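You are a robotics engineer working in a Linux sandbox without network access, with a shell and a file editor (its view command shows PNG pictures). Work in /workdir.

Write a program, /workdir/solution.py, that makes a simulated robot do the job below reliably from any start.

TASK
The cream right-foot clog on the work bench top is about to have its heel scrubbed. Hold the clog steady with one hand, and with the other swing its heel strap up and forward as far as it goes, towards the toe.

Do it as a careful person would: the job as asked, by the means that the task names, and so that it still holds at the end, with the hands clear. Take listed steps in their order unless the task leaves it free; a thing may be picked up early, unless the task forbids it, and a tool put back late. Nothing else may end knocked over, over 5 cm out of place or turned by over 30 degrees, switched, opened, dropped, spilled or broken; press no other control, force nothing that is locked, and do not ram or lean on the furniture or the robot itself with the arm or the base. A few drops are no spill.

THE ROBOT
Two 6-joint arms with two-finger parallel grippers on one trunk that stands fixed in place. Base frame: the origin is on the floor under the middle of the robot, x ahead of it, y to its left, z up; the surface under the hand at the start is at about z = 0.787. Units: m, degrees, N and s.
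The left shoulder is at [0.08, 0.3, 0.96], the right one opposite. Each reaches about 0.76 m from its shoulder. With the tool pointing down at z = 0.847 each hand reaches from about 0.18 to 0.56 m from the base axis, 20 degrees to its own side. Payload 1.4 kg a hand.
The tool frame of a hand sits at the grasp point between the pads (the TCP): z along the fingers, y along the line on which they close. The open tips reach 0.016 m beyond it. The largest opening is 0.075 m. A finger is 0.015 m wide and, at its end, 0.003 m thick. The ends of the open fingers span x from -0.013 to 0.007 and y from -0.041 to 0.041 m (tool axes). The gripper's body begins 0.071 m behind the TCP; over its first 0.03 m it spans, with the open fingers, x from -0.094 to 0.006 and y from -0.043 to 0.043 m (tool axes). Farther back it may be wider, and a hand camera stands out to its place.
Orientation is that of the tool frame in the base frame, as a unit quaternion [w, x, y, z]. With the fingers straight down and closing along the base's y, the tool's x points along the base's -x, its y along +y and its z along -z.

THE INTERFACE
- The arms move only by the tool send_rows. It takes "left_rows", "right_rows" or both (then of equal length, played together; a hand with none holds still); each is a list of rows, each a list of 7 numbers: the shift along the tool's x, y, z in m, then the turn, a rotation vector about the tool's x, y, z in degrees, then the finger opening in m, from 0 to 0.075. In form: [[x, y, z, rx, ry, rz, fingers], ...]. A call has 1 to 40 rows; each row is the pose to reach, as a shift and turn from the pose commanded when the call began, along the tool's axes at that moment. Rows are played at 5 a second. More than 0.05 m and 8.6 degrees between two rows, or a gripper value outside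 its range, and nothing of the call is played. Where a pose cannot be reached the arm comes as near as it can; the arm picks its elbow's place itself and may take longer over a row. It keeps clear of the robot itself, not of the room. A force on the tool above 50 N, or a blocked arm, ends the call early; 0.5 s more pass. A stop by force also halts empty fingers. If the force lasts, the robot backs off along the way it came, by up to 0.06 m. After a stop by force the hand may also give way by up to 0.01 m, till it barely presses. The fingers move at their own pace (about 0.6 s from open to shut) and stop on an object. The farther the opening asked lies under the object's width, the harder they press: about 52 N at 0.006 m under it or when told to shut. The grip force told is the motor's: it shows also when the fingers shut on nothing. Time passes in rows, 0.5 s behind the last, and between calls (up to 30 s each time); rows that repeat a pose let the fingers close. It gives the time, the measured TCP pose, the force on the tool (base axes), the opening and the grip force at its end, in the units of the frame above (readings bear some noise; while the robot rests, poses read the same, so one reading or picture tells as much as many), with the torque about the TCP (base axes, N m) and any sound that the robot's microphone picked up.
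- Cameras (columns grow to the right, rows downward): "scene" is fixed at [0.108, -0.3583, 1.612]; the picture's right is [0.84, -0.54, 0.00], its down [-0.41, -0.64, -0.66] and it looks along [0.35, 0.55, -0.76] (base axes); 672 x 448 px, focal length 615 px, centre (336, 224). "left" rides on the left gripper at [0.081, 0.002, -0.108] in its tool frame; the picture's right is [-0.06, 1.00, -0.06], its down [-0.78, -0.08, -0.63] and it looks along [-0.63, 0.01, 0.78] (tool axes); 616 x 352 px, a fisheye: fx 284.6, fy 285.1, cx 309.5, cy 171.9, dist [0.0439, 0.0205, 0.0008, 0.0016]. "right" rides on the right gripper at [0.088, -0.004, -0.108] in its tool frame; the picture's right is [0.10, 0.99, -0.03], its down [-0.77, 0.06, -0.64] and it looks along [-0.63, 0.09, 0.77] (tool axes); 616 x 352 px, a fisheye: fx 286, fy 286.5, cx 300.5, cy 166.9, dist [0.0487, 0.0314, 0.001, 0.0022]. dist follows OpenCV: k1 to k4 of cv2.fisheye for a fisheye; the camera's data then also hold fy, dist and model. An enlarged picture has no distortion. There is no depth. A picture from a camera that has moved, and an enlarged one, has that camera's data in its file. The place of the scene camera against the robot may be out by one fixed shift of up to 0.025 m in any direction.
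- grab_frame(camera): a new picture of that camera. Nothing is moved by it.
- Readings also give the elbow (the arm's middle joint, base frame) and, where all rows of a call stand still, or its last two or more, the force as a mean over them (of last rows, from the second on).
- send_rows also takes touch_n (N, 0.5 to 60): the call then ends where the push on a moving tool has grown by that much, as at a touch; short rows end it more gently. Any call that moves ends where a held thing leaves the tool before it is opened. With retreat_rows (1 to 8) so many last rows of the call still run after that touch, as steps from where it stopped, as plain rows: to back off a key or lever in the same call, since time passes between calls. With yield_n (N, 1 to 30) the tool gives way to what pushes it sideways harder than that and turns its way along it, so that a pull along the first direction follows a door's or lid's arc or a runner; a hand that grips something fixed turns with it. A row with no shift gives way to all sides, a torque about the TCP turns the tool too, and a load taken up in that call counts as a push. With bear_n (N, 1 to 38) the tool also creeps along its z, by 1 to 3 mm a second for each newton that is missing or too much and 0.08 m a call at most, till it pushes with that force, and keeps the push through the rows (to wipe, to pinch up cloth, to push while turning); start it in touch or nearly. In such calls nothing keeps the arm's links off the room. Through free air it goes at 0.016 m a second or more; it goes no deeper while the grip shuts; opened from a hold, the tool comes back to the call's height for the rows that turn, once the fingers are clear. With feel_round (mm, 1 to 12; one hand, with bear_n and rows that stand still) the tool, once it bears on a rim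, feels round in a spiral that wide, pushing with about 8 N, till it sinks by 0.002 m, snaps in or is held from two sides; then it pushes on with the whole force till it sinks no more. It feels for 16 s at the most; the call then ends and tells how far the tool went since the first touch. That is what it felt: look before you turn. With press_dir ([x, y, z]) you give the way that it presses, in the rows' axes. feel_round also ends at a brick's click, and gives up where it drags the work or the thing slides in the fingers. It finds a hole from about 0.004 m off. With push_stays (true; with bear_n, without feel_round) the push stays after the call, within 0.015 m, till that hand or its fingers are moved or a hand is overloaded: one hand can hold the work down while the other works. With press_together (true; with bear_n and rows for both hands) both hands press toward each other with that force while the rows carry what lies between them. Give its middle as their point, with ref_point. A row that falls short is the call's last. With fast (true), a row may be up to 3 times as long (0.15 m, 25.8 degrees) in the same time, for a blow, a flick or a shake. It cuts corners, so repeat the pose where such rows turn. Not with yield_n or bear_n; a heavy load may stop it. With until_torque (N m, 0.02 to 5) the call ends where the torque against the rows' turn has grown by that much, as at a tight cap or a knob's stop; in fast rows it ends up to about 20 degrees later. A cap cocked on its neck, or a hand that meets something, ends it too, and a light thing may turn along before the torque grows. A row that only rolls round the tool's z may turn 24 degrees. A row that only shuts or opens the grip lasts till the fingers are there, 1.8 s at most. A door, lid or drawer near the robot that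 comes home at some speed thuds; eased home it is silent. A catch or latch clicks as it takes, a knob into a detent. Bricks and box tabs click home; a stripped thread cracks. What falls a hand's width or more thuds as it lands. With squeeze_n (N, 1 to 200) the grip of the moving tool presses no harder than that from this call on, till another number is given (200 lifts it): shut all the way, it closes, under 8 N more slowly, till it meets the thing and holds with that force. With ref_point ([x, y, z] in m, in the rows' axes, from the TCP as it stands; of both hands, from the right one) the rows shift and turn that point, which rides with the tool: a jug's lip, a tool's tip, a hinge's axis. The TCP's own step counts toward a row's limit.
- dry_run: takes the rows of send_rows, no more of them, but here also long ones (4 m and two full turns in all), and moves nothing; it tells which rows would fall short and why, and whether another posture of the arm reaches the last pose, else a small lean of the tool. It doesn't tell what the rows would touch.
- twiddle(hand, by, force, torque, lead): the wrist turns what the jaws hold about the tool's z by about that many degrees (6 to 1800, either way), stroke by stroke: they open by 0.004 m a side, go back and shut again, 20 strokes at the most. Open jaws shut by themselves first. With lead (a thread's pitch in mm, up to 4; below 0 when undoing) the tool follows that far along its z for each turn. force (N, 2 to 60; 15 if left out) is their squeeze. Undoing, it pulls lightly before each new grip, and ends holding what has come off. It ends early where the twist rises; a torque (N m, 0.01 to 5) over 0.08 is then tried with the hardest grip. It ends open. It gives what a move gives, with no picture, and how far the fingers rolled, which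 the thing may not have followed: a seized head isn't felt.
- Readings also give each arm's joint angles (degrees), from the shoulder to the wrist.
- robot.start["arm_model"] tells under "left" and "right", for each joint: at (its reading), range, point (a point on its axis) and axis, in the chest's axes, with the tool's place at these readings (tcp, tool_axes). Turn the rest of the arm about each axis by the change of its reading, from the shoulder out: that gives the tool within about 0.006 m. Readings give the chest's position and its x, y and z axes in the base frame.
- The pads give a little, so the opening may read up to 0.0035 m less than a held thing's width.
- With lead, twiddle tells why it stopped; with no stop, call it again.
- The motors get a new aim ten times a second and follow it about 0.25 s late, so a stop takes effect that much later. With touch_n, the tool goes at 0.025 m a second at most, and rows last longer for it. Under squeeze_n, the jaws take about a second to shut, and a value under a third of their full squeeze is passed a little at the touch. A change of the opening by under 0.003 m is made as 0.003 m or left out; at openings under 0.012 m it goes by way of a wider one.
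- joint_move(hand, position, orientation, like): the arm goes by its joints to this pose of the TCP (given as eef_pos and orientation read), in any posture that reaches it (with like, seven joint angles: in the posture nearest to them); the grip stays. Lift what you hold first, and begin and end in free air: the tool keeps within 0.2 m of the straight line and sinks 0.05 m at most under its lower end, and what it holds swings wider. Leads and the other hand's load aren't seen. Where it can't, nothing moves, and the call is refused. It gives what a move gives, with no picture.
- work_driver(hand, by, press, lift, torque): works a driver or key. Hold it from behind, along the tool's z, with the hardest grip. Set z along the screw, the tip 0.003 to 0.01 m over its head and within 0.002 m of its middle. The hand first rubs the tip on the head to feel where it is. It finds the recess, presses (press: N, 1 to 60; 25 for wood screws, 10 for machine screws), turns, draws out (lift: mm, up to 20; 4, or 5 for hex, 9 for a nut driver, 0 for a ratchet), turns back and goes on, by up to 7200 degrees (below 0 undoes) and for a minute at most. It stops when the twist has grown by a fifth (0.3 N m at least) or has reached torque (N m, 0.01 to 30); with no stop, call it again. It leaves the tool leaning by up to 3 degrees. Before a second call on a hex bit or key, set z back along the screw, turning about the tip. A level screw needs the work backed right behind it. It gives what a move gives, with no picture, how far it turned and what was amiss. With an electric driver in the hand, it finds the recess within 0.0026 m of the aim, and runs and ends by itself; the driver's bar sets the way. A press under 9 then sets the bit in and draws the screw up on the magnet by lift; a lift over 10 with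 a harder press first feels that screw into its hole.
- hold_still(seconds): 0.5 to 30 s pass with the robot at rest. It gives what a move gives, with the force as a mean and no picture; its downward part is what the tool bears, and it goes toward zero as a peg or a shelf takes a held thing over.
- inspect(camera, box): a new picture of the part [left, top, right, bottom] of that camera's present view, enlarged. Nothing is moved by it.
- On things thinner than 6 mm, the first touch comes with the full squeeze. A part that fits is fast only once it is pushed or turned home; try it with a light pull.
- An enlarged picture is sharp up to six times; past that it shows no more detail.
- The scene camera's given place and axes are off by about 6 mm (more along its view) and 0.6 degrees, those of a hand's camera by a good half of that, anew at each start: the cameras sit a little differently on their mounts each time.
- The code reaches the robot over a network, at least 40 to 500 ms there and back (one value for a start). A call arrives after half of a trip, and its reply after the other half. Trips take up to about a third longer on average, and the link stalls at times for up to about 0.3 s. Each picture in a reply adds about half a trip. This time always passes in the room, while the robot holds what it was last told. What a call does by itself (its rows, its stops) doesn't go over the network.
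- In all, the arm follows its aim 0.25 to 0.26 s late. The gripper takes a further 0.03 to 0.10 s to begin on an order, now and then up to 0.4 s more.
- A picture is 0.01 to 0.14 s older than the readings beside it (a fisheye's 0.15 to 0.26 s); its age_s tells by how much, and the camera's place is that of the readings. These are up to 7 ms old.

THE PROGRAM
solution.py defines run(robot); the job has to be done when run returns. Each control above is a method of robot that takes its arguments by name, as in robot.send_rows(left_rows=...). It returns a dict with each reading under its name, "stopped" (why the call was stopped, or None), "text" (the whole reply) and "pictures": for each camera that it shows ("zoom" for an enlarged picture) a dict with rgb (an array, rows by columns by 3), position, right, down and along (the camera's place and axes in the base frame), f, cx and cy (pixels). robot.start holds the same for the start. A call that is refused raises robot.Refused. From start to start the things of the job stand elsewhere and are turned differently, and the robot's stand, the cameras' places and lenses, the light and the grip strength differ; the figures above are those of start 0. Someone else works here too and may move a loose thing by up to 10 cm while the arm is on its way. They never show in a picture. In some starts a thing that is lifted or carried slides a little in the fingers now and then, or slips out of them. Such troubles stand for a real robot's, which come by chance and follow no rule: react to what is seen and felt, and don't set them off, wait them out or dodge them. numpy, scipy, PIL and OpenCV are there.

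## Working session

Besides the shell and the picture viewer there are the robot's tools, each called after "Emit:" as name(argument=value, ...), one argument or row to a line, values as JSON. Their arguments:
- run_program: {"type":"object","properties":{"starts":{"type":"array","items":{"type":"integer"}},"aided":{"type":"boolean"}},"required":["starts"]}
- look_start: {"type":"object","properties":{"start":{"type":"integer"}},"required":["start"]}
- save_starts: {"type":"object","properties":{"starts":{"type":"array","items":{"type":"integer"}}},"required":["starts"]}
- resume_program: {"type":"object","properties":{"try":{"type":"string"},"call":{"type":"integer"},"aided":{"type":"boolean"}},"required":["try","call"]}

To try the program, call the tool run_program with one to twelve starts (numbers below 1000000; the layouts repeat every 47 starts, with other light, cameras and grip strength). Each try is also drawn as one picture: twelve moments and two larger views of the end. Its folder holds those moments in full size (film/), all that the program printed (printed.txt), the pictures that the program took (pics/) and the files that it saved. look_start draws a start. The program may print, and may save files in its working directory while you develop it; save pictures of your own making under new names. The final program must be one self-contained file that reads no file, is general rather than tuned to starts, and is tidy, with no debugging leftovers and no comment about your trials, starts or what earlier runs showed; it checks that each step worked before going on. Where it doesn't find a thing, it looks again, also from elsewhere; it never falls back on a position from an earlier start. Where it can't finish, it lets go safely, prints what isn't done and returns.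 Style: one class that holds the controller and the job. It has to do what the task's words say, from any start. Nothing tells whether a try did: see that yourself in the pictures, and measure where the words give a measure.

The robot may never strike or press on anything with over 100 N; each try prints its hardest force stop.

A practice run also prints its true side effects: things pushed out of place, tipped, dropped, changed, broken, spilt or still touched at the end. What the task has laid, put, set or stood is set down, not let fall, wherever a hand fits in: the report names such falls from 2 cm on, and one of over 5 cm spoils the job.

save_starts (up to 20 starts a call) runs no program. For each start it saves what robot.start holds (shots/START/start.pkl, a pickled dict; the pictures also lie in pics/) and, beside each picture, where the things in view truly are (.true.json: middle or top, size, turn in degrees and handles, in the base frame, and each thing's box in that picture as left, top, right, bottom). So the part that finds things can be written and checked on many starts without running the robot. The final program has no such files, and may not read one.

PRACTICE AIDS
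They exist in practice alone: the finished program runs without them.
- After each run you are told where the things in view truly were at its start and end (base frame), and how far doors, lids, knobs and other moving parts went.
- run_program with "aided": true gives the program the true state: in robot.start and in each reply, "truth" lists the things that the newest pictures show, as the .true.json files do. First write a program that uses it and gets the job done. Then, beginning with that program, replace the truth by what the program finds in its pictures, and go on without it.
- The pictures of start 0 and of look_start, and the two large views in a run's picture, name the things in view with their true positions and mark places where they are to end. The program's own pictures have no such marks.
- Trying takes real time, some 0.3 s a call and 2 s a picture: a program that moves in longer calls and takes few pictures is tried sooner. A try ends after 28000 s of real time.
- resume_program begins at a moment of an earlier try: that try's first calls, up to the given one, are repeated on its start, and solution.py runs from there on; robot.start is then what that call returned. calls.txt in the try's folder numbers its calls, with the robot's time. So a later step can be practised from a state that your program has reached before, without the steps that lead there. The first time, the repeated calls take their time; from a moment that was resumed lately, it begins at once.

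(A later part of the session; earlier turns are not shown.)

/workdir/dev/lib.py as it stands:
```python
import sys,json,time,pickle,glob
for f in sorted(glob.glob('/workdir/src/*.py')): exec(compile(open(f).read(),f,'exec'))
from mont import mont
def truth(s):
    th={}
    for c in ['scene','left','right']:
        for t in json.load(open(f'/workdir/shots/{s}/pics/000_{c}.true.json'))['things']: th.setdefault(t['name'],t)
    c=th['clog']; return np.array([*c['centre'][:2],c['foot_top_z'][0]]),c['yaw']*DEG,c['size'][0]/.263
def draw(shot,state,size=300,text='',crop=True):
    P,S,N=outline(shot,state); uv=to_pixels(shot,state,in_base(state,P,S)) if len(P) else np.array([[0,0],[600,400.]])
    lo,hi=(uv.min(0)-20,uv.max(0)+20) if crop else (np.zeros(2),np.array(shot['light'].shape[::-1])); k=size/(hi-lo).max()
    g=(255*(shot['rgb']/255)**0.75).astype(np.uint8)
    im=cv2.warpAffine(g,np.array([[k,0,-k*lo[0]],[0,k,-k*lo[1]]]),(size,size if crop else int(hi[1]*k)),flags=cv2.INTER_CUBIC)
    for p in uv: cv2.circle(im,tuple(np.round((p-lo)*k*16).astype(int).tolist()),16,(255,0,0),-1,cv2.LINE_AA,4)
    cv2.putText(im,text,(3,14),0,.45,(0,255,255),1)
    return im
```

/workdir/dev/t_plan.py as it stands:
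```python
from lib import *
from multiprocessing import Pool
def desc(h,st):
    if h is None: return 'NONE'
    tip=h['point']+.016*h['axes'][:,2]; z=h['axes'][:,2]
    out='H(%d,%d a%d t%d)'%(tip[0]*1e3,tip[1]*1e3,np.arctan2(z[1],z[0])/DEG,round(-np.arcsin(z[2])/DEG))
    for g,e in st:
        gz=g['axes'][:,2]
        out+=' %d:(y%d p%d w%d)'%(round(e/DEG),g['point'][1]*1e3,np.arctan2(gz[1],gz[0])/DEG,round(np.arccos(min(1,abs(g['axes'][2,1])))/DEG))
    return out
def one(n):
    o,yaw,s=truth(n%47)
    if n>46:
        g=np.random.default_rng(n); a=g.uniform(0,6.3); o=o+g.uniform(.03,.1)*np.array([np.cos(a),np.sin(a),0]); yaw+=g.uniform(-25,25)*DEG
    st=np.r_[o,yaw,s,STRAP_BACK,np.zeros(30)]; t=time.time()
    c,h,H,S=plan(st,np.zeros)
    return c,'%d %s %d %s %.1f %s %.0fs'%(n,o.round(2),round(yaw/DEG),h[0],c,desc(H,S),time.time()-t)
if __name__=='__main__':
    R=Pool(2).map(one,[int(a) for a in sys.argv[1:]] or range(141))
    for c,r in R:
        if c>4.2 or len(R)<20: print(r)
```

Emit:
run_program(
  starts=[0,1,2,3,4,5,6,7,8,9,10,11],
  aided=true,
)

```text
start 0: the program ran to its end; ended at 126 s after 72 calls; force stops 0; side effects: none; picture: runs/018_start0/film.png
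truly, at the start (base frame, m): clog middle [0.5, 0.026, 0.836], turned -4.0 degrees; right heel strap middle [0.417, 0.029, 0.865], turned to 22.0 degrees (shut 8.0, open 135.0); shoe brush middle [0.815, -0.256, 0.799], turned 31.0 degrees
truly, at the end (base frame, m): clog middle [0.482, -0.076, 0.836], turned -16.0 degrees; right heel strap middle [0.401, -0.056, 0.865], turned to 22.0 degrees (shut 8.0, open 135.0)
truly, parts that move: right heel strap turns from 8 (shut) to 135 (open) degrees: 22 at the start, 22 to 22 on the way, 22 at the end; polish drawer slides from 0 (shut) to 358 (open) mm: 0 at the start, 0 to 0 on the way, 0 at the end
Setback: the holding fingers don't rest on the clog
Setback: the holding fingers don't rest on the clog
Setback: the holding fingers don't rest on the clog
Setback: the clog isn't seen where it was
Setback: the holding fingers don't rest on the clog
Not done: the heel strap isn't seen to be right forward.

start 1: the program ran to its end; ended at 99 s after 58 calls; force stops 0; side effects: none; picture: runs/018_start1/film.png
truly, at the start (base frame, m): clog middle [0.756, -0.116, 0.778], turned -71.0 degrees; right heel strap middle [0.73, -0.047, 0.803], turned to 22.0 degrees (shut 8.0, open 135.0); polish drawer middle [0.573, -0.221, 0.623], slid to 0.0 (shut 0.0, open 0.318)
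truly, at the end (base frame, m): clog middle [0.734, -0.056, 0.778], turned -49.0 degrees; right heel strap middle [0.685, -0.001, 0.803], turned to 22.1 degrees (shut 8.0, open 135.0)
truly, parts that move: right heel strap turns from 8 (shut) to 135 (open) degrees: 22 at the start, 22 to 22.1 on the way, 22.1 at the end; polish drawer slides from 0 (shut) to 318 (open) mm: 0 at the start, 0 to 0 on the way, 0 at the end; brush drawer slides from 0 (shut) to 318 (open) mm: 0 at the start, 0 to 0 on the way, 0 at the end; flip lid turns from 0 (shut) to 175 (open) degrees: 172 at the start, 172 to 172 on the way, 172 at the end
Setback: the clog isn't seen where it was
Setback: the clog isn't seen where it was
Setback: the holding fingers don't rest on the clog
Setback: the left hand doesn't get to its place
Setback: the holding fingers don't rest on the clog
Not done: the heel strap isn't seen to be right forward.

start 2: the program ran to its end; ended at 124 s after 50 calls; force stops 0; side effects: none; picture: runs/018_start2/film.png
truly, at the start (base frame, m): clog middle [0.5, 0.025, 0.873], turned 151.0 degrees; right heel strap middle [0.573, -0.014, 0.902], turned to 22.0 degrees (shut 8.0, open 135.0); brush drawer middle [0.572, 0.314, 0.698], slid to 0.0669 (shut 0.0, open 0.358); polish drawer middle [0.578, -0.272, 0.698], slid to 0.0 (shut 0.0, open 0.358)
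truly, at the end (base frame, m): clog middle [0.5, 0.025, 0.873], turned 151.0 degrees; right heel strap middle [0.574, -0.014, 0.902], turned to 21.9 degrees (shut 8.0, open 135.0)
truly, parts that move: right heel strap turns from 8 (shut) to 135 (open) degrees: 22 at the start, 21.9 to 22 on the way, 21.9 at the end; brush drawer slides from 0 (shut) to 358 (open) mm: 66.9 at the start, 66.9 to 66.9 on the way, 66.9 at the end; polish drawer slides from 0 (shut) to 358 (open) mm: 0 at the start, 0 to 0 on the way, 0 at the end
Setback: the left arm stopped short: stopped in row 13 (left hand): the arm was blocked; the commanded pose is now the measured one
Setback: the left arm stopped short: out of reach
Setback: the left arm stopped short: out of reach
Setback: the left arm stopped short: stopped in row 12 (left hand): the arm was blocked; the commanded pose is now the measured one
Setback: the left arm stopped short: out of reach
Setback: the left arm stopped short: out of reach
Setback: the left arm stopped short: stopped in row 13 (left hand): the arm was blocked; the commanded pose is now the measured one
Setback: the left arm stopped short: out of reach
Setback: the left arm stopped short: out of reach
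Not done: the heel strap isn't seen to be right forward.

start 3: the program ran to its end; ended at 204 s after 92 calls; force stops 0; side effects: clog was pushed out of place; picture: runs/018_start3/film.png
truly, at the start (base frame, m): clog middle [0.456, -0.203, 0.67], turned 100.0 degrees; right heel strap middle [0.471, -0.275, 0.695], turned to 22.0 degrees (shut 8.0, open 135.0)
truly, at the end (base frame, m): clog middle [0.387, -0.214, 0.67], turned 127.0 degrees; right heel strap middle [0.432, -0.271, 0.696], turned to 22.5 degrees (shut 8.0, open 135.0)
truly, parts that move: right heel strap turns from 8 (shut) to 135 (open) degrees: 22 at the start, 22 to 22.5 on the way, 22.5 at the end; polish drawer slides from 0 (shut) to 314 (open) mm: 0 at the start, 0 to 0 on the way, 0 at the end
Setback: the clog isn't seen where it was
Setback: the holding fingers don't rest on the clog
Setback: the right arm stopped short: out of reach
Setback: the holding fingers don't rest on the clog
Setback: the holding fingers don't rest on the clog
Not done: the heel strap isn't seen to be right forward.

start 4: the program ran to its end; ended at 243 s after 138 calls; force stops 0; side effects: none; picture: runs/018_start4/film.png
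truly, at the start (base frame, m): clog middle [0.407, -0.185, 0.753], turned -27.0 degrees; right heel strap middle [0.332, -0.15, 0.781], turned to 22.0 degrees (shut 8.0, open 135.0)
truly, at the end (base frame, m): clog middle [0.409, -0.224, 0.753], turned -36.0 degrees; right heel strap middle [0.423, -0.237, 0.802], turned to 135.0 degrees (shut 8.0, open 135.0)
truly, parts that move: right heel strap turns from 8 (shut) to 135 (open) degrees: 22 at the start, 22 to 135 on the way, 135 at the end; polish drawer slides from 0 (shut) to 358 (open) mm: 0 at the start, 0 to 0 on the way, 0 at the end
Setback: the strap isn't between the fingers
Setback: the left hand doesn't get to its place
Setback: the strap isn't between the fingers
Setback: the clog isn't seen where it was
Not done: the heel strap isn't seen to be right forward.

start 5: the program ran to its end; ended at 209 s after 118 calls; force stops 0; side effects: none; picture: runs/018_start5/film.png
truly, at the start (base frame, m): clog middle [0.44, 0.062, 0.775], turned -68.0 degrees; right heel strap middle [0.408, 0.138, 0.803], turned to 22.0 degrees (shut 8.0, open 135.0); brush drawer middle [0.499, 0.321, 0.615], slid to 0.0347 (shut 0.0, open 0.354)
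truly, at the end (base frame, m): clog middle [0.502, 0.031, 0.775], turned -65.0 degrees; right heel strap middle [0.465, 0.105, 0.804], turned to 22.2 degrees (shut 8.0, open 135.0)
truly, parts that move: right heel strap turns from 8 (shut) to 135 (open) degrees: 22 at the start, 22 to 22.2 on the way, 22.2 at the end; brush drawer slides from 0 (shut) to 354 (open) mm: 34.7 at the start, 34.7 to 34.7 on the way, 34.7 at the end; polish drawer slides from 0 (shut) to 354 (open) mm: 0 at the start, 0 to 0 on the way, 0 at the end
Setback: the clog isn't seen where it was
Setback: the clog isn't seen where it was
Setback: the strap isn't between the fingers
Setback: the clog isn't seen where it was
Setback: the clog isn't seen where it was
Not done: the heel strap isn't seen to be right forward.

start 6: the program ran to its end; ended at 97 s after 53 calls; force stops 0; side effects: none; picture: runs/018_start6/film.png
truly, at the start (base frame, m): clog middle [0.607, 0.156, 0.812], turned -43.0 degrees; right heel strap middle [0.546, 0.21, 0.84], turned to 22.0 degrees (shut 8.0, open 135.0); brush drawer middle [0.466, 0.384, 0.646], slid to 0.0596 (shut 0.0, open 0.35)
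truly, at the end (base frame, m): clog middle [0.614, 0.209, 0.812], turned -40.0 degrees; right heel strap middle [0.627, 0.196, 0.86], turned to 135.0 degrees (shut 8.0, open 135.0)
truly, parts that move: right heel strap turns from 8 (shut) to 135 (open) degrees: 22 at the start, 21.4 to 135 on the way, 135 at the end; brush drawer slides from 0 (shut) to 350 (open) mm: 59.6 at the start, 59.6 to 59.6 on the way, 59.6 at the end
Setback: the clog isn't seen where it was
The heel strap is right forward.

start 7: the program ran to its end; ended at 176 s after 86 calls; force stops 0; side effects: none; picture: runs/018_start7/film.png
truly, at the start (base frame, m): clog middle [0.616, 0.131, 0.741], turned 22.0 degrees; right heel strap middle [0.541, 0.099, 0.769], turned to 22.0 degrees (shut 8.0, open 135.0)
truly, at the end (base frame, m): clog middle [0.594, 0.12, 0.741], turned 19.0 degrees; right heel strap middle [0.517, 0.092, 0.769], turned to 22.0 degrees (shut 8.0, open 135.0)
truly, parts that move: right heel strap turns from 8 (shut) to 135 (open) degrees: 22 at the start, 22 to 22 on the way, 22 at the end; brush drawer slides from 0 (shut) to 350 (open) mm: 0 at the start, 0 to 0 on the way, 0 at the end; polish drawer slides from 0 (shut) to 350 (open) mm: 0 at the start, 0 to 0 on the way, 0 at the end
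Setback: the clog isn't seen where it was
Setback: the clog isn't seen where it was
Setback: the clog isn't seen where it was
Setback: the clog isn't seen where it was
Setback: the clog isn't seen where it was
Not done: the heel strap isn't seen to be right forward.

start 8: the program ran to its end; ended at 216 s after 84 calls; force stops 0; side effects: none; picture: runs/018_start8/film.png
truly, at the start (base frame, m): clog middle [0.665, 0.152, 0.693], turned 99.0 degrees; right heel strap middle [0.678, 0.08, 0.718], turned to 22.0 degrees (shut 8.0, open 135.0); polish drawer middle [0.594, -0.11, 0.552], slid to 0.0 (shut 0.0, open 0.313)
truly, at the end (base frame, m): clog middle [0.664, 0.151, 0.693], turned 100.0 degrees; right heel strap middle [0.679, 0.08, 0.718], turned to 22.0 degrees (shut 8.0, open 135.0)
truly, parts that move: right heel strap turns from 8 (shut) to 135 (open) degrees: 22 at the start, 22 to 22 on the way, 22 at the end; polish drawer slides from 0 (shut) to 313 (open) mm: 0 at the start, 0 to 0 on the way, 0 at the end; brush drawer slides from 0 (shut) to 313 (open) mm: 0 at the start, 0 to 0 on the way, 0 at the end; flip lid turns from 0 (shut) to 175 (open) degrees: 172 at the start, 172 to 172 on the way, 172 at the end
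Setback: the holding fingers don't rest on the clog
Setback: the holding fingers don't rest on the clog
Setback: the left arm stopped short: stopped in row 14 (left hand): the arm was blocked; the commanded pose is now the measured one
Setback: the left arm stopped short: out of reach
Setback: the left arm stopped short: stopped in row 15 (left hand): the arm was blocked (hand on something outside); the commanded pose is now the measured one
Setback: the left arm stopped short: out of reach
Setback: the holding fingers don't rest on the clog
Not done: the heel strap isn't seen to be right forward.

start 9: the program ran to its end; ended at 214 s after 111 calls; force stops 0; side effects: none; picture: runs/018_start9/film.png
truly, at the start (base frame, m): clog middle [0.495, -0.006, 0.823], turned 0.0 degrees; right heel strap middle [0.413, -0.008, 0.851], turned to 22.0 degrees (shut 8.0, open 135.0)
truly, at the end (base frame, m): clog middle [0.475, -0.078, 0.823], turned -42.0 degrees; right heel strap middle [0.413, -0.025, 0.851], turned to 22.1 degrees (shut 8.0, open 135.0)
truly, parts that move: right heel strap turns from 8 (shut) to 135 (open) degrees: 22 at the start, 22 to 22.1 on the way, 22.1 at the end; polish drawer slides from 0 (shut) to 353 (open) mm: 0 at the start, 0 to 0 on the way, 0 at the end; brush drawer slides from 0 (shut) to 353 (open) mm: 0 at the start, 0 to 0 on the way, 0 at the end
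Setback: the clog isn't seen where it was
Setback: the clog isn't seen where it was
Setback: the clog isn't seen where it was
Setback: the clog isn't seen where it was
Setback: the strap isn't between the fingers
Not done: the heel strap isn't seen to be right forward.

start 10: the program ran to its end; ended at 151 s after 97 calls; force stops 0; side effects: clog was pushed out of place; picture: runs/018_start10/film.png
truly, at the start (base frame, m): clog middle [0.442, -0.086, 0.752], turned -166.0 degrees; right heel strap middle [0.514, -0.066, 0.778], turned to 22.0 degrees (shut 8.0, open 135.0)
truly, at the end (base frame, m): clog middle [0.442, -0.013, 0.752], turned 171.0 degrees; right heel strap middle [0.515, -0.023, 0.778], turned to 22.0 degrees (shut 8.0, open 135.0)
truly, parts that move: right heel strap turns from 8 (shut) to 135 (open) degrees: 22 at the start, 22 to 22 on the way, 22 at the end; brush drawer slides from 0 (shut) to 318 (open) mm: 0 at the start, 0 to 0 on the way, 0 at the end; polish drawer slides from 0 (shut) to 318 (open) mm: 0 at the start, 0 to 0 on the way, 0 at the end
Setback: the left hand doesn't get to its place
Setback: the clog isn't seen where it was
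Setback: the clog isn't seen where it was
Setback: the clog isn't seen where it was
Setback: the clog isn't seen where it was
Not done: the heel strap isn't seen to be right forward.

start 11: the program ran to its end; ended at 139 s after 56 calls; force stops 0; side effects: none; picture: runs/018_start11/film.png
truly, at the start (base frame, m): clog middle [0.538, 0.054, 0.713], turned -173.0 degrees; right heel strap middle [0.613, 0.066, 0.739], turned to 22.0 degrees (shut 8.0, open 135.0); brush drawer middle [0.497, 0.388, 0.568], slid to 0.0565 (shut 0.0, open 0.325)
truly, at the end (base frame, m): clog middle [0.515, 0.031, 0.713], turned -166.0 degrees; right heel strap middle [0.588, 0.051, 0.739], turned to 22.0 degrees (shut 8.0, open 135.0)
truly, parts that move: right heel strap turns from 8 (shut) to 135 (open) degrees: 22 at the start, 22 to 22 on the way, 22 at the end; brush drawer slides from 0 (shut) to 325 (open) mm: 56.5 at the start, 56.5 to 56.5 on the way, 56.5 at the end; polish drawer slides from 0 (shut) to 325 (open) mm: 0 at the start, 0 to 0 on the way, 0 at the end
Setback: the right arm stopped short: stopped in row 13 (right hand): the arm was blocked; the commanded pose is now the measured one
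Setback: the right arm stopped short: out of reach
Setback: the right arm stopped short: out of reach
Setback: the right arm stopped short: stopped in row 13 (right hand): the arm was blocked; the commanded pose is now the measured one
Setback: the right arm stopped short: out of reach
Setback: the right arm stopped short: out of reach
Setback: the right arm stopped short: stopped in row 14 (right hand): the arm was blocked; the commanded pose is now the measured one
Setback: the right arm stopped short: out of reach
Setback: the right arm stopped short: out of reach
Not done: the heel strap isn't seen to be right forward.
```

```bash
cd /workdir && python3 dev/sum.py $(ls -dv runs/018_*)
```

```text
0: l 2.2 H(-109,7 a-40 t26) 65:(y-31 p44 w10) 135:(y-29 p74 w10) (17 hold_down MOVED 35 2) <17 the holding fingers don't rest on the clog> (18 release_clog MOVED 27 -4) (19 back_off MOVED 11 1) l 2.3 H(-109,7 a-40 t26) 51:(y-30 p54 w10) 135:(y-20 p69 w10) (33 hold_down MOVED 37 0) <33 the holding fingers don't rest on the clog> (34 release_clog MOVED 28 -2) (35 back_off MOVED 11 0) l 2.5 H(-109,7 a-40 t26) 65:(y-38 p39 w10) 135:(y-29 p74 w10) (49 hold_down MOVED 48 2) <49 the holding fingers don't rest on the clog> (50 release_clog MOVED 40 -7) (51 back_off MOVED 10 -1) (52 travel MOVED 79 -18) (53 BADLOOK left 0.22) <53 the clog isn't seen where it was> l 2.2 H(-107,10 a-25 t18) 51:(y-30 p54 w10) 135:(y-29 p64 w0) (68 hold_down MOVED 52 6) <68 the holding fingers don't rest on the clog> (69 release_clog MOVED 8 2) (70 back_off MOVED 46 6) | fit0.68 est23 n72 125s
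1: (7 BADLOOK right 0.49) <7 the clog isn't seen where it was> (10 BADLOOK left 0.53) <10 the clog isn't seen where it was> l 3.6 H(-113,0 a35 t18) 51:(y-35 p91 w20) 135:(y-29 p64 w0) (24 hold_down MOVED 10 2) (25 hold_down MOVED 32 2) <25 the holding fingers don't rest on the clog> (26 release_clog MOVED 23 -1) (27 back_off MOVED 18 3) l 2.8 H(-109,15 a24 t18) 135:(y-29 p75 w20) <38 the left hand doesn't get to its place> l 2.7 H(-112,3 a15 t18) 135:(y-29 p74 w10) (51 reach_in MOVED 5 3) (53 hold_down MOVED 5 1) (54 hold_down MOVED 32 2) <54 the holding fingers don't rest on the clog> (55 release_clog MOVED 7 1) (56 back_off MOVED 40 3) | fit0.58 est23 n58 99s
2: l 2.0 H(36,0 a160 t20) 135:(y27 p-79 w10) <17 the left arm stopped short: stopped in row 13 (left hand): the arm was blocked; the commanded pose is now the measured one> <18 the left arm stopped short: out of reach> <19 the left arm stopped short: out of reach> l 2.4 H(36,0 a160 t20) 135:(y27 p-79 w10) <32 the left arm stopped short: stopped in row 12 (left hand): the arm was blocked; the commanded pose is now the measured one> <33 the left arm stopped short: out of reach> <34 the left arm stopped short: out of reach> l 2.5 H(36,0 a160 t20) 135:(y27 p-89 w0) <48 the left arm stopped short: stopped in row 13 (left hand): the arm was blocked; the commanded pose is now the measured one> <49 the left arm stopped short: out of reach> <50 the left arm stopped short: out of reach> | fit0.74 est22 n50 123s
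3: l 3.0 H(44,0 a160 t20) 135:(y22 p-34 w0) (9 travel MOVED 80 30) (10 BADLOOK left 0.29) <10 the clog isn't seen where it was> (11 BADLOOK search scene 0.42) l 4.1 H(51,0 a140 t20) 65:(y21 p-45 w10) 135:(y22 p-24 w20) <25 the holding fingers don't rest on the clog> l 4.4 H(52,0 a119 t20) 65:(y11 p-40 w10) 135:(y22 p-34 w20) [s22 tilt18 mv3 yw4 tq1.3 F8 g19-20] (54 set_fingers MOVED 23 -2) <57 the right arm stopped short: out of reach> l 4.7 H(51,0 a140 t20) 52:(y28 p-69 w10) 135:(y22 p-34 w10) <73 the holding fingers don't rest on the clog> l 4.6 H(51,0 a140 t20) 65:(y21 p-45 w10) 135:(y31 p-17 w20) <88 the holding fingers don't rest on the clog> | fit0.63 est23 n92 203s
4: l 3.2 H(-104,11 a-57 t18) 79:(y-13 p13 w30) 135:(y-31 p44 w10) [s28 tilt13 mv27 yw8 tq0.9 F13 g9-22] <27 the strap isn't between the fingers> (28 release_strap MOVED 5 -1) (29 set_fingers MOVED 13 3) (31 BADLOOK right 0.47) (32 release_clog MOVED 28 -1) l 2.6 H(-104,11 a-57 t26) 82:(y-13 p13 w20) 135:(y-22 p39 w10) <44 the left hand doesn't get to its place> l 3.1 H(-104,11 a-57 t26) 82:(y-13 p13 w30) 135:(y-30 p54 w0) [s36 tilt16 mv21 yw8 tq1.0 F15 g10-22] <70 the strap isn't between the fingers> (72 set_fingers MOVED 15 5) (74 BADLOOK right 0.39) (75 release_clog MOVED 33 -3) l 2.0 H(-104,11 a-57 t26) 93:(y-23 p8 w10) 135:(y-30 p54 w0) (84 BADLOOK left 0.50) <84 the clog isn't seen where it was> l 2.3 H(-115,-2 a-50 t18) 92:(y-23 p8 w10) 135:(y-21 p49 w10) [s91 tilt2 mv2 yw1 tq1.0 F10 g23-23] [s135 tilt1 mv2 yw0 tq1.0 F11 g23-23] | fit0.56 est135 n138 243s
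5: l 1.4 H(-111,4 a-20 t18) 135:(y-21 p50 w20) (8 travel MOVED 70 5) (13 BADLOOK left 0.51) <13 the clog isn't seen where it was> l 1.3 H(-112,0 a0 t18) 135:(y-30 p54 w10) (36 BADLOOK right 0.43) <36 the clog isn't seen where it was> (40 BADLOOK right 0.45) (41 release_clog MOVED 9 -1) (42 back_off MOVED 6 -1) l 1.6 H(-110,7 a-5 t18) 135:(y-21 p50 w20) [s22 tilt23 mv41 yw20 tq1.2 F13 g6-22] <67 the strap isn't between the fingers> (68 release_strap MOVED 7 -2) (69 set_fingers MOVED 40 11) (70 back_off MOVED 13 5) (71 BADLOOK right 0.27) (72 release_clog MOVED 27 -3) (73 back_off MOVED 32 -2) l 1.7 H(-107,10 a-25 t26) 135:(y-21 p60 w20) (87 hold_down MOVED 12 0) (88 travel MOVED 15 1) (89 BADLOOK right 0.36) <89 the clog isn't seen where it was> (90 release_clog MOVED 26 1) l 1.6 H(-112,0 a0 t18) 135:(y-29 p64 w10) (107 travel MOVED 5 2) (110 BADLOOK right 0.54) <110 the clog isn't seen where it was> (115 release_clog MOVED 9 0) | fit0.55 est23 n118 208s
6: l 0.9 H(-111,4 a-20 t26) 135:(y-29 p74 w0) (8 travel MOVED 55 4) (9 BADLOOK left 0.23) <9 the clog isn't seen where it was> l 1.3 H(-112,0 a0 t18) 135:(y-35 p89 w0) [s135 tilt1 mv2 yw1 tq0.4 F10 g21-21] | fit0.67 est137 n53 97s
7: r 1.9 H(-109,-7 a40 t18) 66:(y21 p-45 w10) 135:(y28 p-69 w10) (16 hold_down MOVED 24 0) (18 BADLOOK left 0.40) <18 the clog isn't seen where it was> (19 release_clog MOVED 15 0) (20 back_off MOVED 11 0) r 2.4 H(-111,-4 a20 t18) 80:(y35 p-54 w10) 135:(y27 p-79 w10) (27 BADLOOK right 0.46) <27 the clog isn't seen where it was> r 2.4 H(-113,0 a35 t18) 66:(y30 p-39 w10) 135:(y28 p-69 w10) (42 hold_down MOVED 5 0) (43 travel MOVED 19 0) (44 BADLOOK left 0.45) <44 the clog isn't seen where it was> (46 back_off MOVED 21 0) r 2.3 H(-109,-7 a40 t18) 80:(y21 p-45 w10) 135:(y27 p-79 w10) (61 hold_down MOVED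 20 0) (63 BADLOOK left 0.41) <63 the clog isn't seen where it was> (64 release_clog MOVED 12 0) (65 back_off MOVED 14 1) r 2.6 H(-112,3 a14 t26) 66:(y35 p-64 w20) 135:(y28 p-69 w10) (82 BADLOOK left 0.53) <82 the clog isn't seen where it was> | fit0.58 est24 n86 176s
8: l 3.6 H(4,0 a-140 t50) 80:(y28 p-69 w0) <17 the holding fingers don't rest on the clog> l 4.0 H(4,0 a-140 t50) 80:(y28 p-69 w0) <33 the holding fingers don't rest on the clog> l 4.4 H(4,0 a-140 t35) 80:(y19 p-74 w0) <49 the left arm stopped short: stopped in row 14 (left hand): the arm was blocked; the commanded pose is now the measured one> <51 the left arm stopped short: out of reach> l 4.6 H(4,0 a-120 t35) 80:(y34 p-74 w0) <65 the left arm stopped short: stopped in row 15 (left hand): the arm was blocked (hand on something outside); the commanded pose is now the measured one> <67 the left arm stopped short: out of reach> l 4.7 H(4,0 a-160 t35) 80:(y27 p-89 w0) <80 the holding fingers don't rest on the clog> | fit0.78 est20 n84 216s
9: l 2.0 H(-109,7 a-40 t26) 66:(y-31 p44 w10) 135:(y-29 p74 w10) (17 hold_down MOVED 28 0) (18 travel MOVED 6 2) (19 BADLOOK right 0.43) <19 the clog isn't seen where it was> (20 release_clog MOVED 34 -1) l 2.3 H(-109,7 a-40 t26) 66:(y-29 p64 w10) 135:(y-29 p74 w10) (36 hold_down MOVED 29 0) (38 BADLOOK right 0.39) <38 the clog isn't seen where it was> (39 release_clog MOVED 36 -9) l 2.5 H(-107,10 a-25 t26) 66:(y-36 p70 w10) 135:(y-29 p74 w10) (55 hold_down MOVED 11 -1) (56 travel MOVED 16 0) (57 BADLOOK right 0.54) <57 the clog isn't seen where it was> (58 release_clog MOVED 31 -10) l 2.3 H(-109,7 a-40 t18) 52:(y-22 p39 w10) 135:(y-29 p74 w0) (74 hold_down MOVED 10 -1) (75 travel MOVED 7 0) (76 BADLOOK right 0.45) <76 the clog isn't seen where it was> (77 release_clog MOVED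 18 -2) l 2.4 H(-109,7 a-40 t26) 52:(y-31 p44 w10) 135:(y-20 p69 w0) [s22 tilt16 mv47 yw23 tq0.6 F7 g8-22] <103 the strap isn't between the fingers> (104 release_strap MOVED 19 -6) (105 set_fingers MOVED 37 13) (107 BADLOOK right 0.52) (108 release_clog MOVED 23 -2) | fit0.62 est24 n111 213s
10: r 2.9 H(52,0 a-160 t35) 135:(y-29 p74 w10) <23 the left hand doesn't get to its place> (30 travel MOVED 80 -17) (31 BADLOOK left 0.22) <31 the clog isn't seen where it was> r 4.0 H(-111,8 a-87 t18) 93:(y-36 p81 w20) 135:(y-3 p-3 w10) (45 hold_down MOVED 4 0) (46 hold_down MOVED 30 1) (48 BADLOOK left 0.30) <48 the clog isn't seen where it was> (49 release_clog MOVED 15 1) (50 back_off MOVED 17 -9) r 4.4 H(-111,8 a-87 t18) 78:(y-36 p82 w30) 135:(y-12 p24 w10) (64 hold_down MOVED 31 1) (66 BADLOOK left 0.29) <66 the clog isn't seen where it was> (67 release_clog MOVED 17 -2) (68 back_off MOVED 15 0) r 4.5 H(-111,8 a-87 t18) 79:(y-28 p88 w30) 135:(y-17 p49 w0) (89 BADLOOK left 0.54) <89 the clog isn't seen where it was> | fit0.59 est22 n97 151s
11: r 4.0 H(44,0 a-140 t20) 79:(y-35 p90 w10) 135:(y-21 p59 w0) (17 hold_down MOVED 14 4) <17 the right arm stopped short: stopped in row 13 (right hand): the arm was blocked; the commanded pose is now the measured one> <18 the right arm stopped short: out of reach> <21 the right arm stopped short: out of reach> r 4.6 H(36,0 a-140 t20) 64:(y-35 p91 w20) 135:(y-29 p74 w0) (35 hold_down MOVED 13 1) <35 the right arm stopped short: stopped in row 13 (right hand): the arm was blocked; the commanded pose is now the measured one> <36 the right arm stopped short: out of reach> <39 the right arm stopped short: out of reach> r 4.2 H(36,0 a-160 t20) 93:(y-40 p83 w10) 135:(y-29 p74 w10) (53 hold_down MOVED 13 2) <53 the right arm stopped short: stopped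 in row 14 (right hand): the arm was blocked; the commanded pose is now the measured one> <54 the right arm stopped short: out of reach> <56 the right arm stopped short: out of reach> | fit0.70 est22 n56 138s
```

```bash
cd /workdir && wc src/*.py && cat src/a_geom.py
```

```text
  210  1380  9445 src/a_geom.py
  230  1572 12402 src/b_vision.py
  197  1296 10074 src/c_plan.py
  295  1522 14117 src/d_job.py
  932  5770 46038 total
"""Holds a clog down by its heel with one hand and swings its heel strap forward with the other.

Lengths are in metres and angles in radians unless a name or a comment says otherwise.
"""
import itertools

import cv2
import numpy as np
from scipy import ndimage
from scipy.interpolate import CubicSpline
from scipy.spatial.transform import Rotation

DEG = np.pi / 180
UP = np.array([0.0, 0.0, 1.0])

# The arms.
SIDE = {"left": 1, "right": -1}
OTHER = {"left": "right", "right": "left"}
UPPER_ARM, FOREARM, ELBOW_BEND, WRIST, HAND, CRANK = 0.264, 0.2522, 13.76 * DEG, 0.0739, 0.1665, 0.044
JOINT_LOW = np.array([-148, -88, 14, -88, -88, -118]) * DEG
JOINT_HIGH = np.array([148, 118, 175, 88, 88, 118]) * DEG
STIFFNESS = np.array([80, 80, 80, 10, 10, 10.0])  # N m per radian
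WIDE_OPEN = 0.075

# The clog, at its nominal size. Its frame lies under its middle, with x toward the toe.
# The sections are in mm, at x = -HALF_LENGTH * cos(STATIONS); the upper starts at the fifth.
HALF_LENGTH = 131.5
STATIONS = np.linspace(0, np.pi, 11)
SOLE = CubicSpline(STATIONS, [
    [0, 19.4, 32.9, 39.4, 40.0, 44.1, 51.6, 48.0, 35.0, 16.1, 0],  # half width
    [0.9, 0.2, 0.2, 0.2, -1.0, -2.2, -0.5, 1.9, 3.4, 2.8, 0.1],  # middle line
    [6.5, 5.1, 2.3, 2.8, 2.0, 2.5, 1.5, 0.6, 9.0, 15.9, 18.7],  # underside
    [50.0, 50.5, 47.1, 45.9, 46.0, 40.1, 36.1, 33.9, 33.5, 33.3, 33.8]], axis=1)  # rim
UPPER = CubicSpline(STATIONS[4:], [
    [101.8, 97.2, 86.6, 76.8, 66.4, 50.0, 34.0],  # ridge
    [2.88, 3.54, 3.41, 2.97, 2.04, 2.04, 2.15]], axis=1)  # exponent of the section's superellipse
COLLAR = CubicSpline([0, 0.25, 0.5, 0.75, 1], [-49.9, -28.7, -18.1, -12.5, -9.9])
STRAP_RADIUS = CubicSpline(np.array([-90, -62, -40, -24, -11, 0, 11, 24, 40, 62, 90]) * DEG,
                           np.array([46.7, 51.1, 70.5, 92.1, 102.8, 105.2, 100.6, 87.7, 64.5, 46.5, 41.8]) / 1000)
STRAP_HALF_WIDTH = CubicSpline([0, 0.05, 0.105], [0.0077, 0.0078, 0.0097])
HINGE = np.array([-0.0253, 0.0, 0.0547])
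MIDDLE = np.array([0.0, 0.0, 0.05])
STRAP_BACK, STRAP_FORWARD = 22 * DEG, 135 * DEG


def unit(v):
    return v / np.linalg.norm(v, axis=-1, keepdims=True)


def vectors(*parts):
    return np.stack(np.broadcast_arrays(*parts), -1).astype(float)


def turn(rotation_vector):
    v = np.asarray(rotation_vector, float)
    return Rotation.from_rotvec(v.reshape(-1, 3)).as_matrix().reshape(v.shape + (3,))


def apply(rotation, v):
    return (rotation @ np.asarray(v)[..., None])[..., 0]


def inverse(rotation):
    return np.swapaxes(rotation, -1, -2)


def shortfall(value, least, enough):
    """A cost that is 0 from `enough` on, 1 at `least` and rises steeply beyond."""
    lack = np.maximum((enough - value) / (enough - least), 0)
    return lack ** 2 + 10 * np.maximum(lack - 1, 0)


def chain(hand, q):
    """Points on the six joint axes, those axes, the TCP and the tool's rotation."""
    q1, q2, q3, q4, q5, q6 = np.moveaxis(q, -1, 0)[..., None]
    out = np.cos(q1) * [1, 0, 0] + np.sin(q1) * [0, 1, 0]
    across = np.cross(UP, out)

    def ray(angle):
        return out * np.sin(angle) + UP * np.cos(angle)

    pitch = q2 + q3 + q4
    base = np.broadcast_to([0.06, 0.3 * SIDE[hand], 0.96], out.shape)
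    shoulder = base + 0.02 * out
    elbow = shoulder + UPPER_ARM * ray(q2)
    wrist = elbow + FOREARM * ray(q2 + q3 - ELBOW_BEND)
    knuckle = wrist + WRIST * ray(pitch)
    under = ray(pitch + np.pi / 2)
    z = ray(pitch) * np.cos(q5) + across * np.sin(q5)
    x = under * np.cos(q6) + np.cross(z, under) * np.sin(q6)
    return (np.stack([base, shoulder, elbow, wrist, knuckle, knuckle], -2),
            np.stack([np.broadcast_to(UP, out.shape), across, across, across, -under, z], -2),
            knuckle + CRANK * x + HAND * z, np.stack([x, np.cross(z, x), z], -1))


def pose_of(hand, q):
    return chain(hand, q)[2:]


def joints_for(hand, position, rotation):
    """Joint angles for a tool pose. Out of reach, the elbow is given beyond its limit."""
    x, z = rotation[..., 0], rotation[..., 2]
    w = position - CRANK * x - HAND * z - [0.06, 0.3 * SIDE[hand], 0.96]
    q1 = np.arctan2(w[..., 1], w[..., 0])
    c, s = np.cos(q1), np.sin(q1)
    q5 = np.arcsin(np.clip(z[..., 1] * c - z[..., 0] * s, -1, 1))
    pitch = np.arctan2(-z[..., 0] * c - z[..., 1] * s, -z[..., 2]) + np.pi
    out = np.hypot(w[..., 0], w[..., 1]) - 0.02 - WRIST * np.sin(pitch)
    up = w[..., 2] - WRIST * np.cos(pitch)
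    cosine = (out ** 2 + up ** 2 - UPPER_ARM ** 2 - FOREARM ** 2) / (2 * UPPER_ARM * FOREARM)
    bend = np.arccos(np.clip(cosine, -1, 1)) - np.maximum(cosine - 1, 0)
    q2 = np.arctan2(out, up) - np.arctan2(FOREARM * np.sin(bend), UPPER_ARM + FOREARM * np.cos(bend))
    under = vectors(np.cos(pitch) * c, np.cos(pitch) * s, -np.sin(pitch))
    q6 = np.arctan2((np.cross(under, x) * z).sum(-1), (under * x).sum(-1))
    return vectors(q1, q2, bend + ELBOW_BEND, pitch - q2 - bend - ELBOW_BEND, q5, q6)


def jacobian(hand, q):
    points, axes, tcp, _ = chain(hand, q)
    return inverse(np.concatenate([np.cross(axes, tcp[..., None, :] - points), axes], -1))


def lean(hand, q, force, torque=(0, 0, 0)):
    """The joint aim at which the soft arm, held at q, exerts this force and torque at its TCP."""
    wrench = np.concatenate(np.broadcast_arrays(force, torque), -1)
    return q + apply(inverse(jacobian(hand, q)), wrench) / STIFFNESS


def joint_room(q):
    return np.minimum(q - JOINT_LOW, JOINT_HIGH - q).min(-1)


def hand_balls(opening):
    """Balls (x, y, z, radius) that fill the hand, in its tool frame; those of the fingers come first."""
    balls = []
    for z, count in ((0.014, 2), (0.008, 3), (0.001, 3), (-0.007, 3), (-0.016, 3), (-0.027, 4), (-0.04, 4),
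                     (-0.054, 4)):
        radius = 0.0015 + (0.016 - z) * 0.13
        balls += [(x, side * (opening / 2 + radius), z, radius) for side in (-1, 1)
                  for x in np.linspace(min(z - 0.014, -0.006) + radius, 0.006 - radius, count)]
    balls += [(x, y, -0.083, 0.021) for x in (-0.078, -0.044, -0.01) for y in (-0.027, 0.027)]
    balls += [(-CRANK, 0, z, 0.033) for z in (-0.105, -0.135, -0.166)]
    return np.array(balls + [(0.02, 0, -0.11, 0.015), (0.05, 0, -0.11, 0.015), (0.088, 0, -0.113, 0.022)])


FINGER_BALLS = int((hand_balls(0)[:, 2] > -0.06).sum())


def arm_balls(hand, q, opening):
    """Centres and radii of balls that fill a hand and its arm."""
    points, axes, tcp, rotation = chain(hand, q)
    local = hand_balls(opening)
    _, shoulder, elbow, wrist, knuckle, _ = np.moveaxis(points, -2, 0)
    motor = knuckle + 0.07 * axes[..., 4, :]
    arm = [motor, (motor + wrist) / 2, *np.linspace(wrist, elbow, 6), *np.linspace(elbow, shoulder, 5)[1:]]
    centres = np.concatenate([tcp[..., None, :] + local[:, :3] @ inverse(rotation), np.stack(arm, -2)], -2)
    return centres, np.r_[local[:, 3], [0.04] * len(arm)]


def gap_between(first, second):
    """The least distance between the balls of two arms."""
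    some = np.r_[0:FINGER_BALLS:3, FINGER_BALLS:len(first[1]) - 4]
    (a, radii_a), (b, radii_b) = ((np.float32(c[..., some, :]), np.float32(r[some])) for c, r in (first, second))
    squared = (a ** 2).sum(-1)[..., None] + (b ** 2).sum(-1)[..., None, :] - 2 * a @ inverse(b)
    return (np.sqrt(np.maximum(squared, 0)) - radii_a[:, None] - radii_b).min((-1, -2))


def sole_grid(count):
    t = np.linspace(0, np.pi, count)
    width, middle, low, rim = SOLE(t)
    x = -HALF_LENGTH * np.cos(t)
    ring = [(0.97, 0.9, low), (1, 1, 0.7 * low + 0.3 * rim), (1, 1, 0.4 * low + 0.6 * rim), (0.975, 0.92, rim),
            (0.94, 0.8, rim), (0.93, 0.75, 0.4 * low + 0.6 * rim)]
    ring += [(along, -across, z) for along, across, z in ring[::-1]]
    return np.stack([vectors(along * x, middle + across * width, z) for along, across, z in ring], 1) / 1000


def upper_grid(count):
    around = np.linspace(0, np.pi, count)
    t = np.linspace(np.arccos(-COLLAR(np.sin(around)) / HALF_LENGTH), np.pi, count)
    width, middle, _, rim = SOLE(t)
    ridge, power = UPPER(t)
    r = (np.abs(np.cos(around)) ** power + np.sin(around) ** power) ** (-1 / power)
    return vectors(-HALF_LENGTH * np.cos(t), middle + width * r * np.cos(around),
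                   rim + (ridge - rim) * r * np.sin(around)) / 1000


def strap_line(bearing):
    """The strap's middle line in its own frame: origin on the hinge, apex toward -x."""
    return vectors(-np.cos(bearing), np.sin(bearing), 0) * STRAP_RADIUS(bearing)[..., None]


def strap_grid(count):
    line = strap_line(np.interp(np.linspace(0, 10, count), np.arange(11), STRAP_RADIUS.x))
    outward = 0.0018 * unit(np.cross(UP, np.gradient(line, axis=0)))
    half = STRAP_HALF_WIDTH(-line[:, :1]) * UP
    return np.stack([line + outward - half, line + outward + half, line - outward + half, line - outward - half], 1)


def distance_field(*grids, cell=0.002, border=0.08):
    """A function that gives the distance of points from the surfaces spanned by the grids."""
    surface = np.concatenate([ndimage.zoom(g, (4, 120 / g.shape[1], 1), order=1).reshape(-1, 3) for g in grids])
    low = surface.min(0) - border
    index = np.round((surface - low) / cell).astype(int)
    free = np.ones(index.max(0) + int(border / cell), bool)
    free[tuple(index.T)] = False
    field = ndimage.distance_transform_edt(free) * cell
    return lambda p: ndimage.map_coordinates(field, np.moveaxis((p - low) / cell, -1, 0), order=1, mode="nearest")
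```

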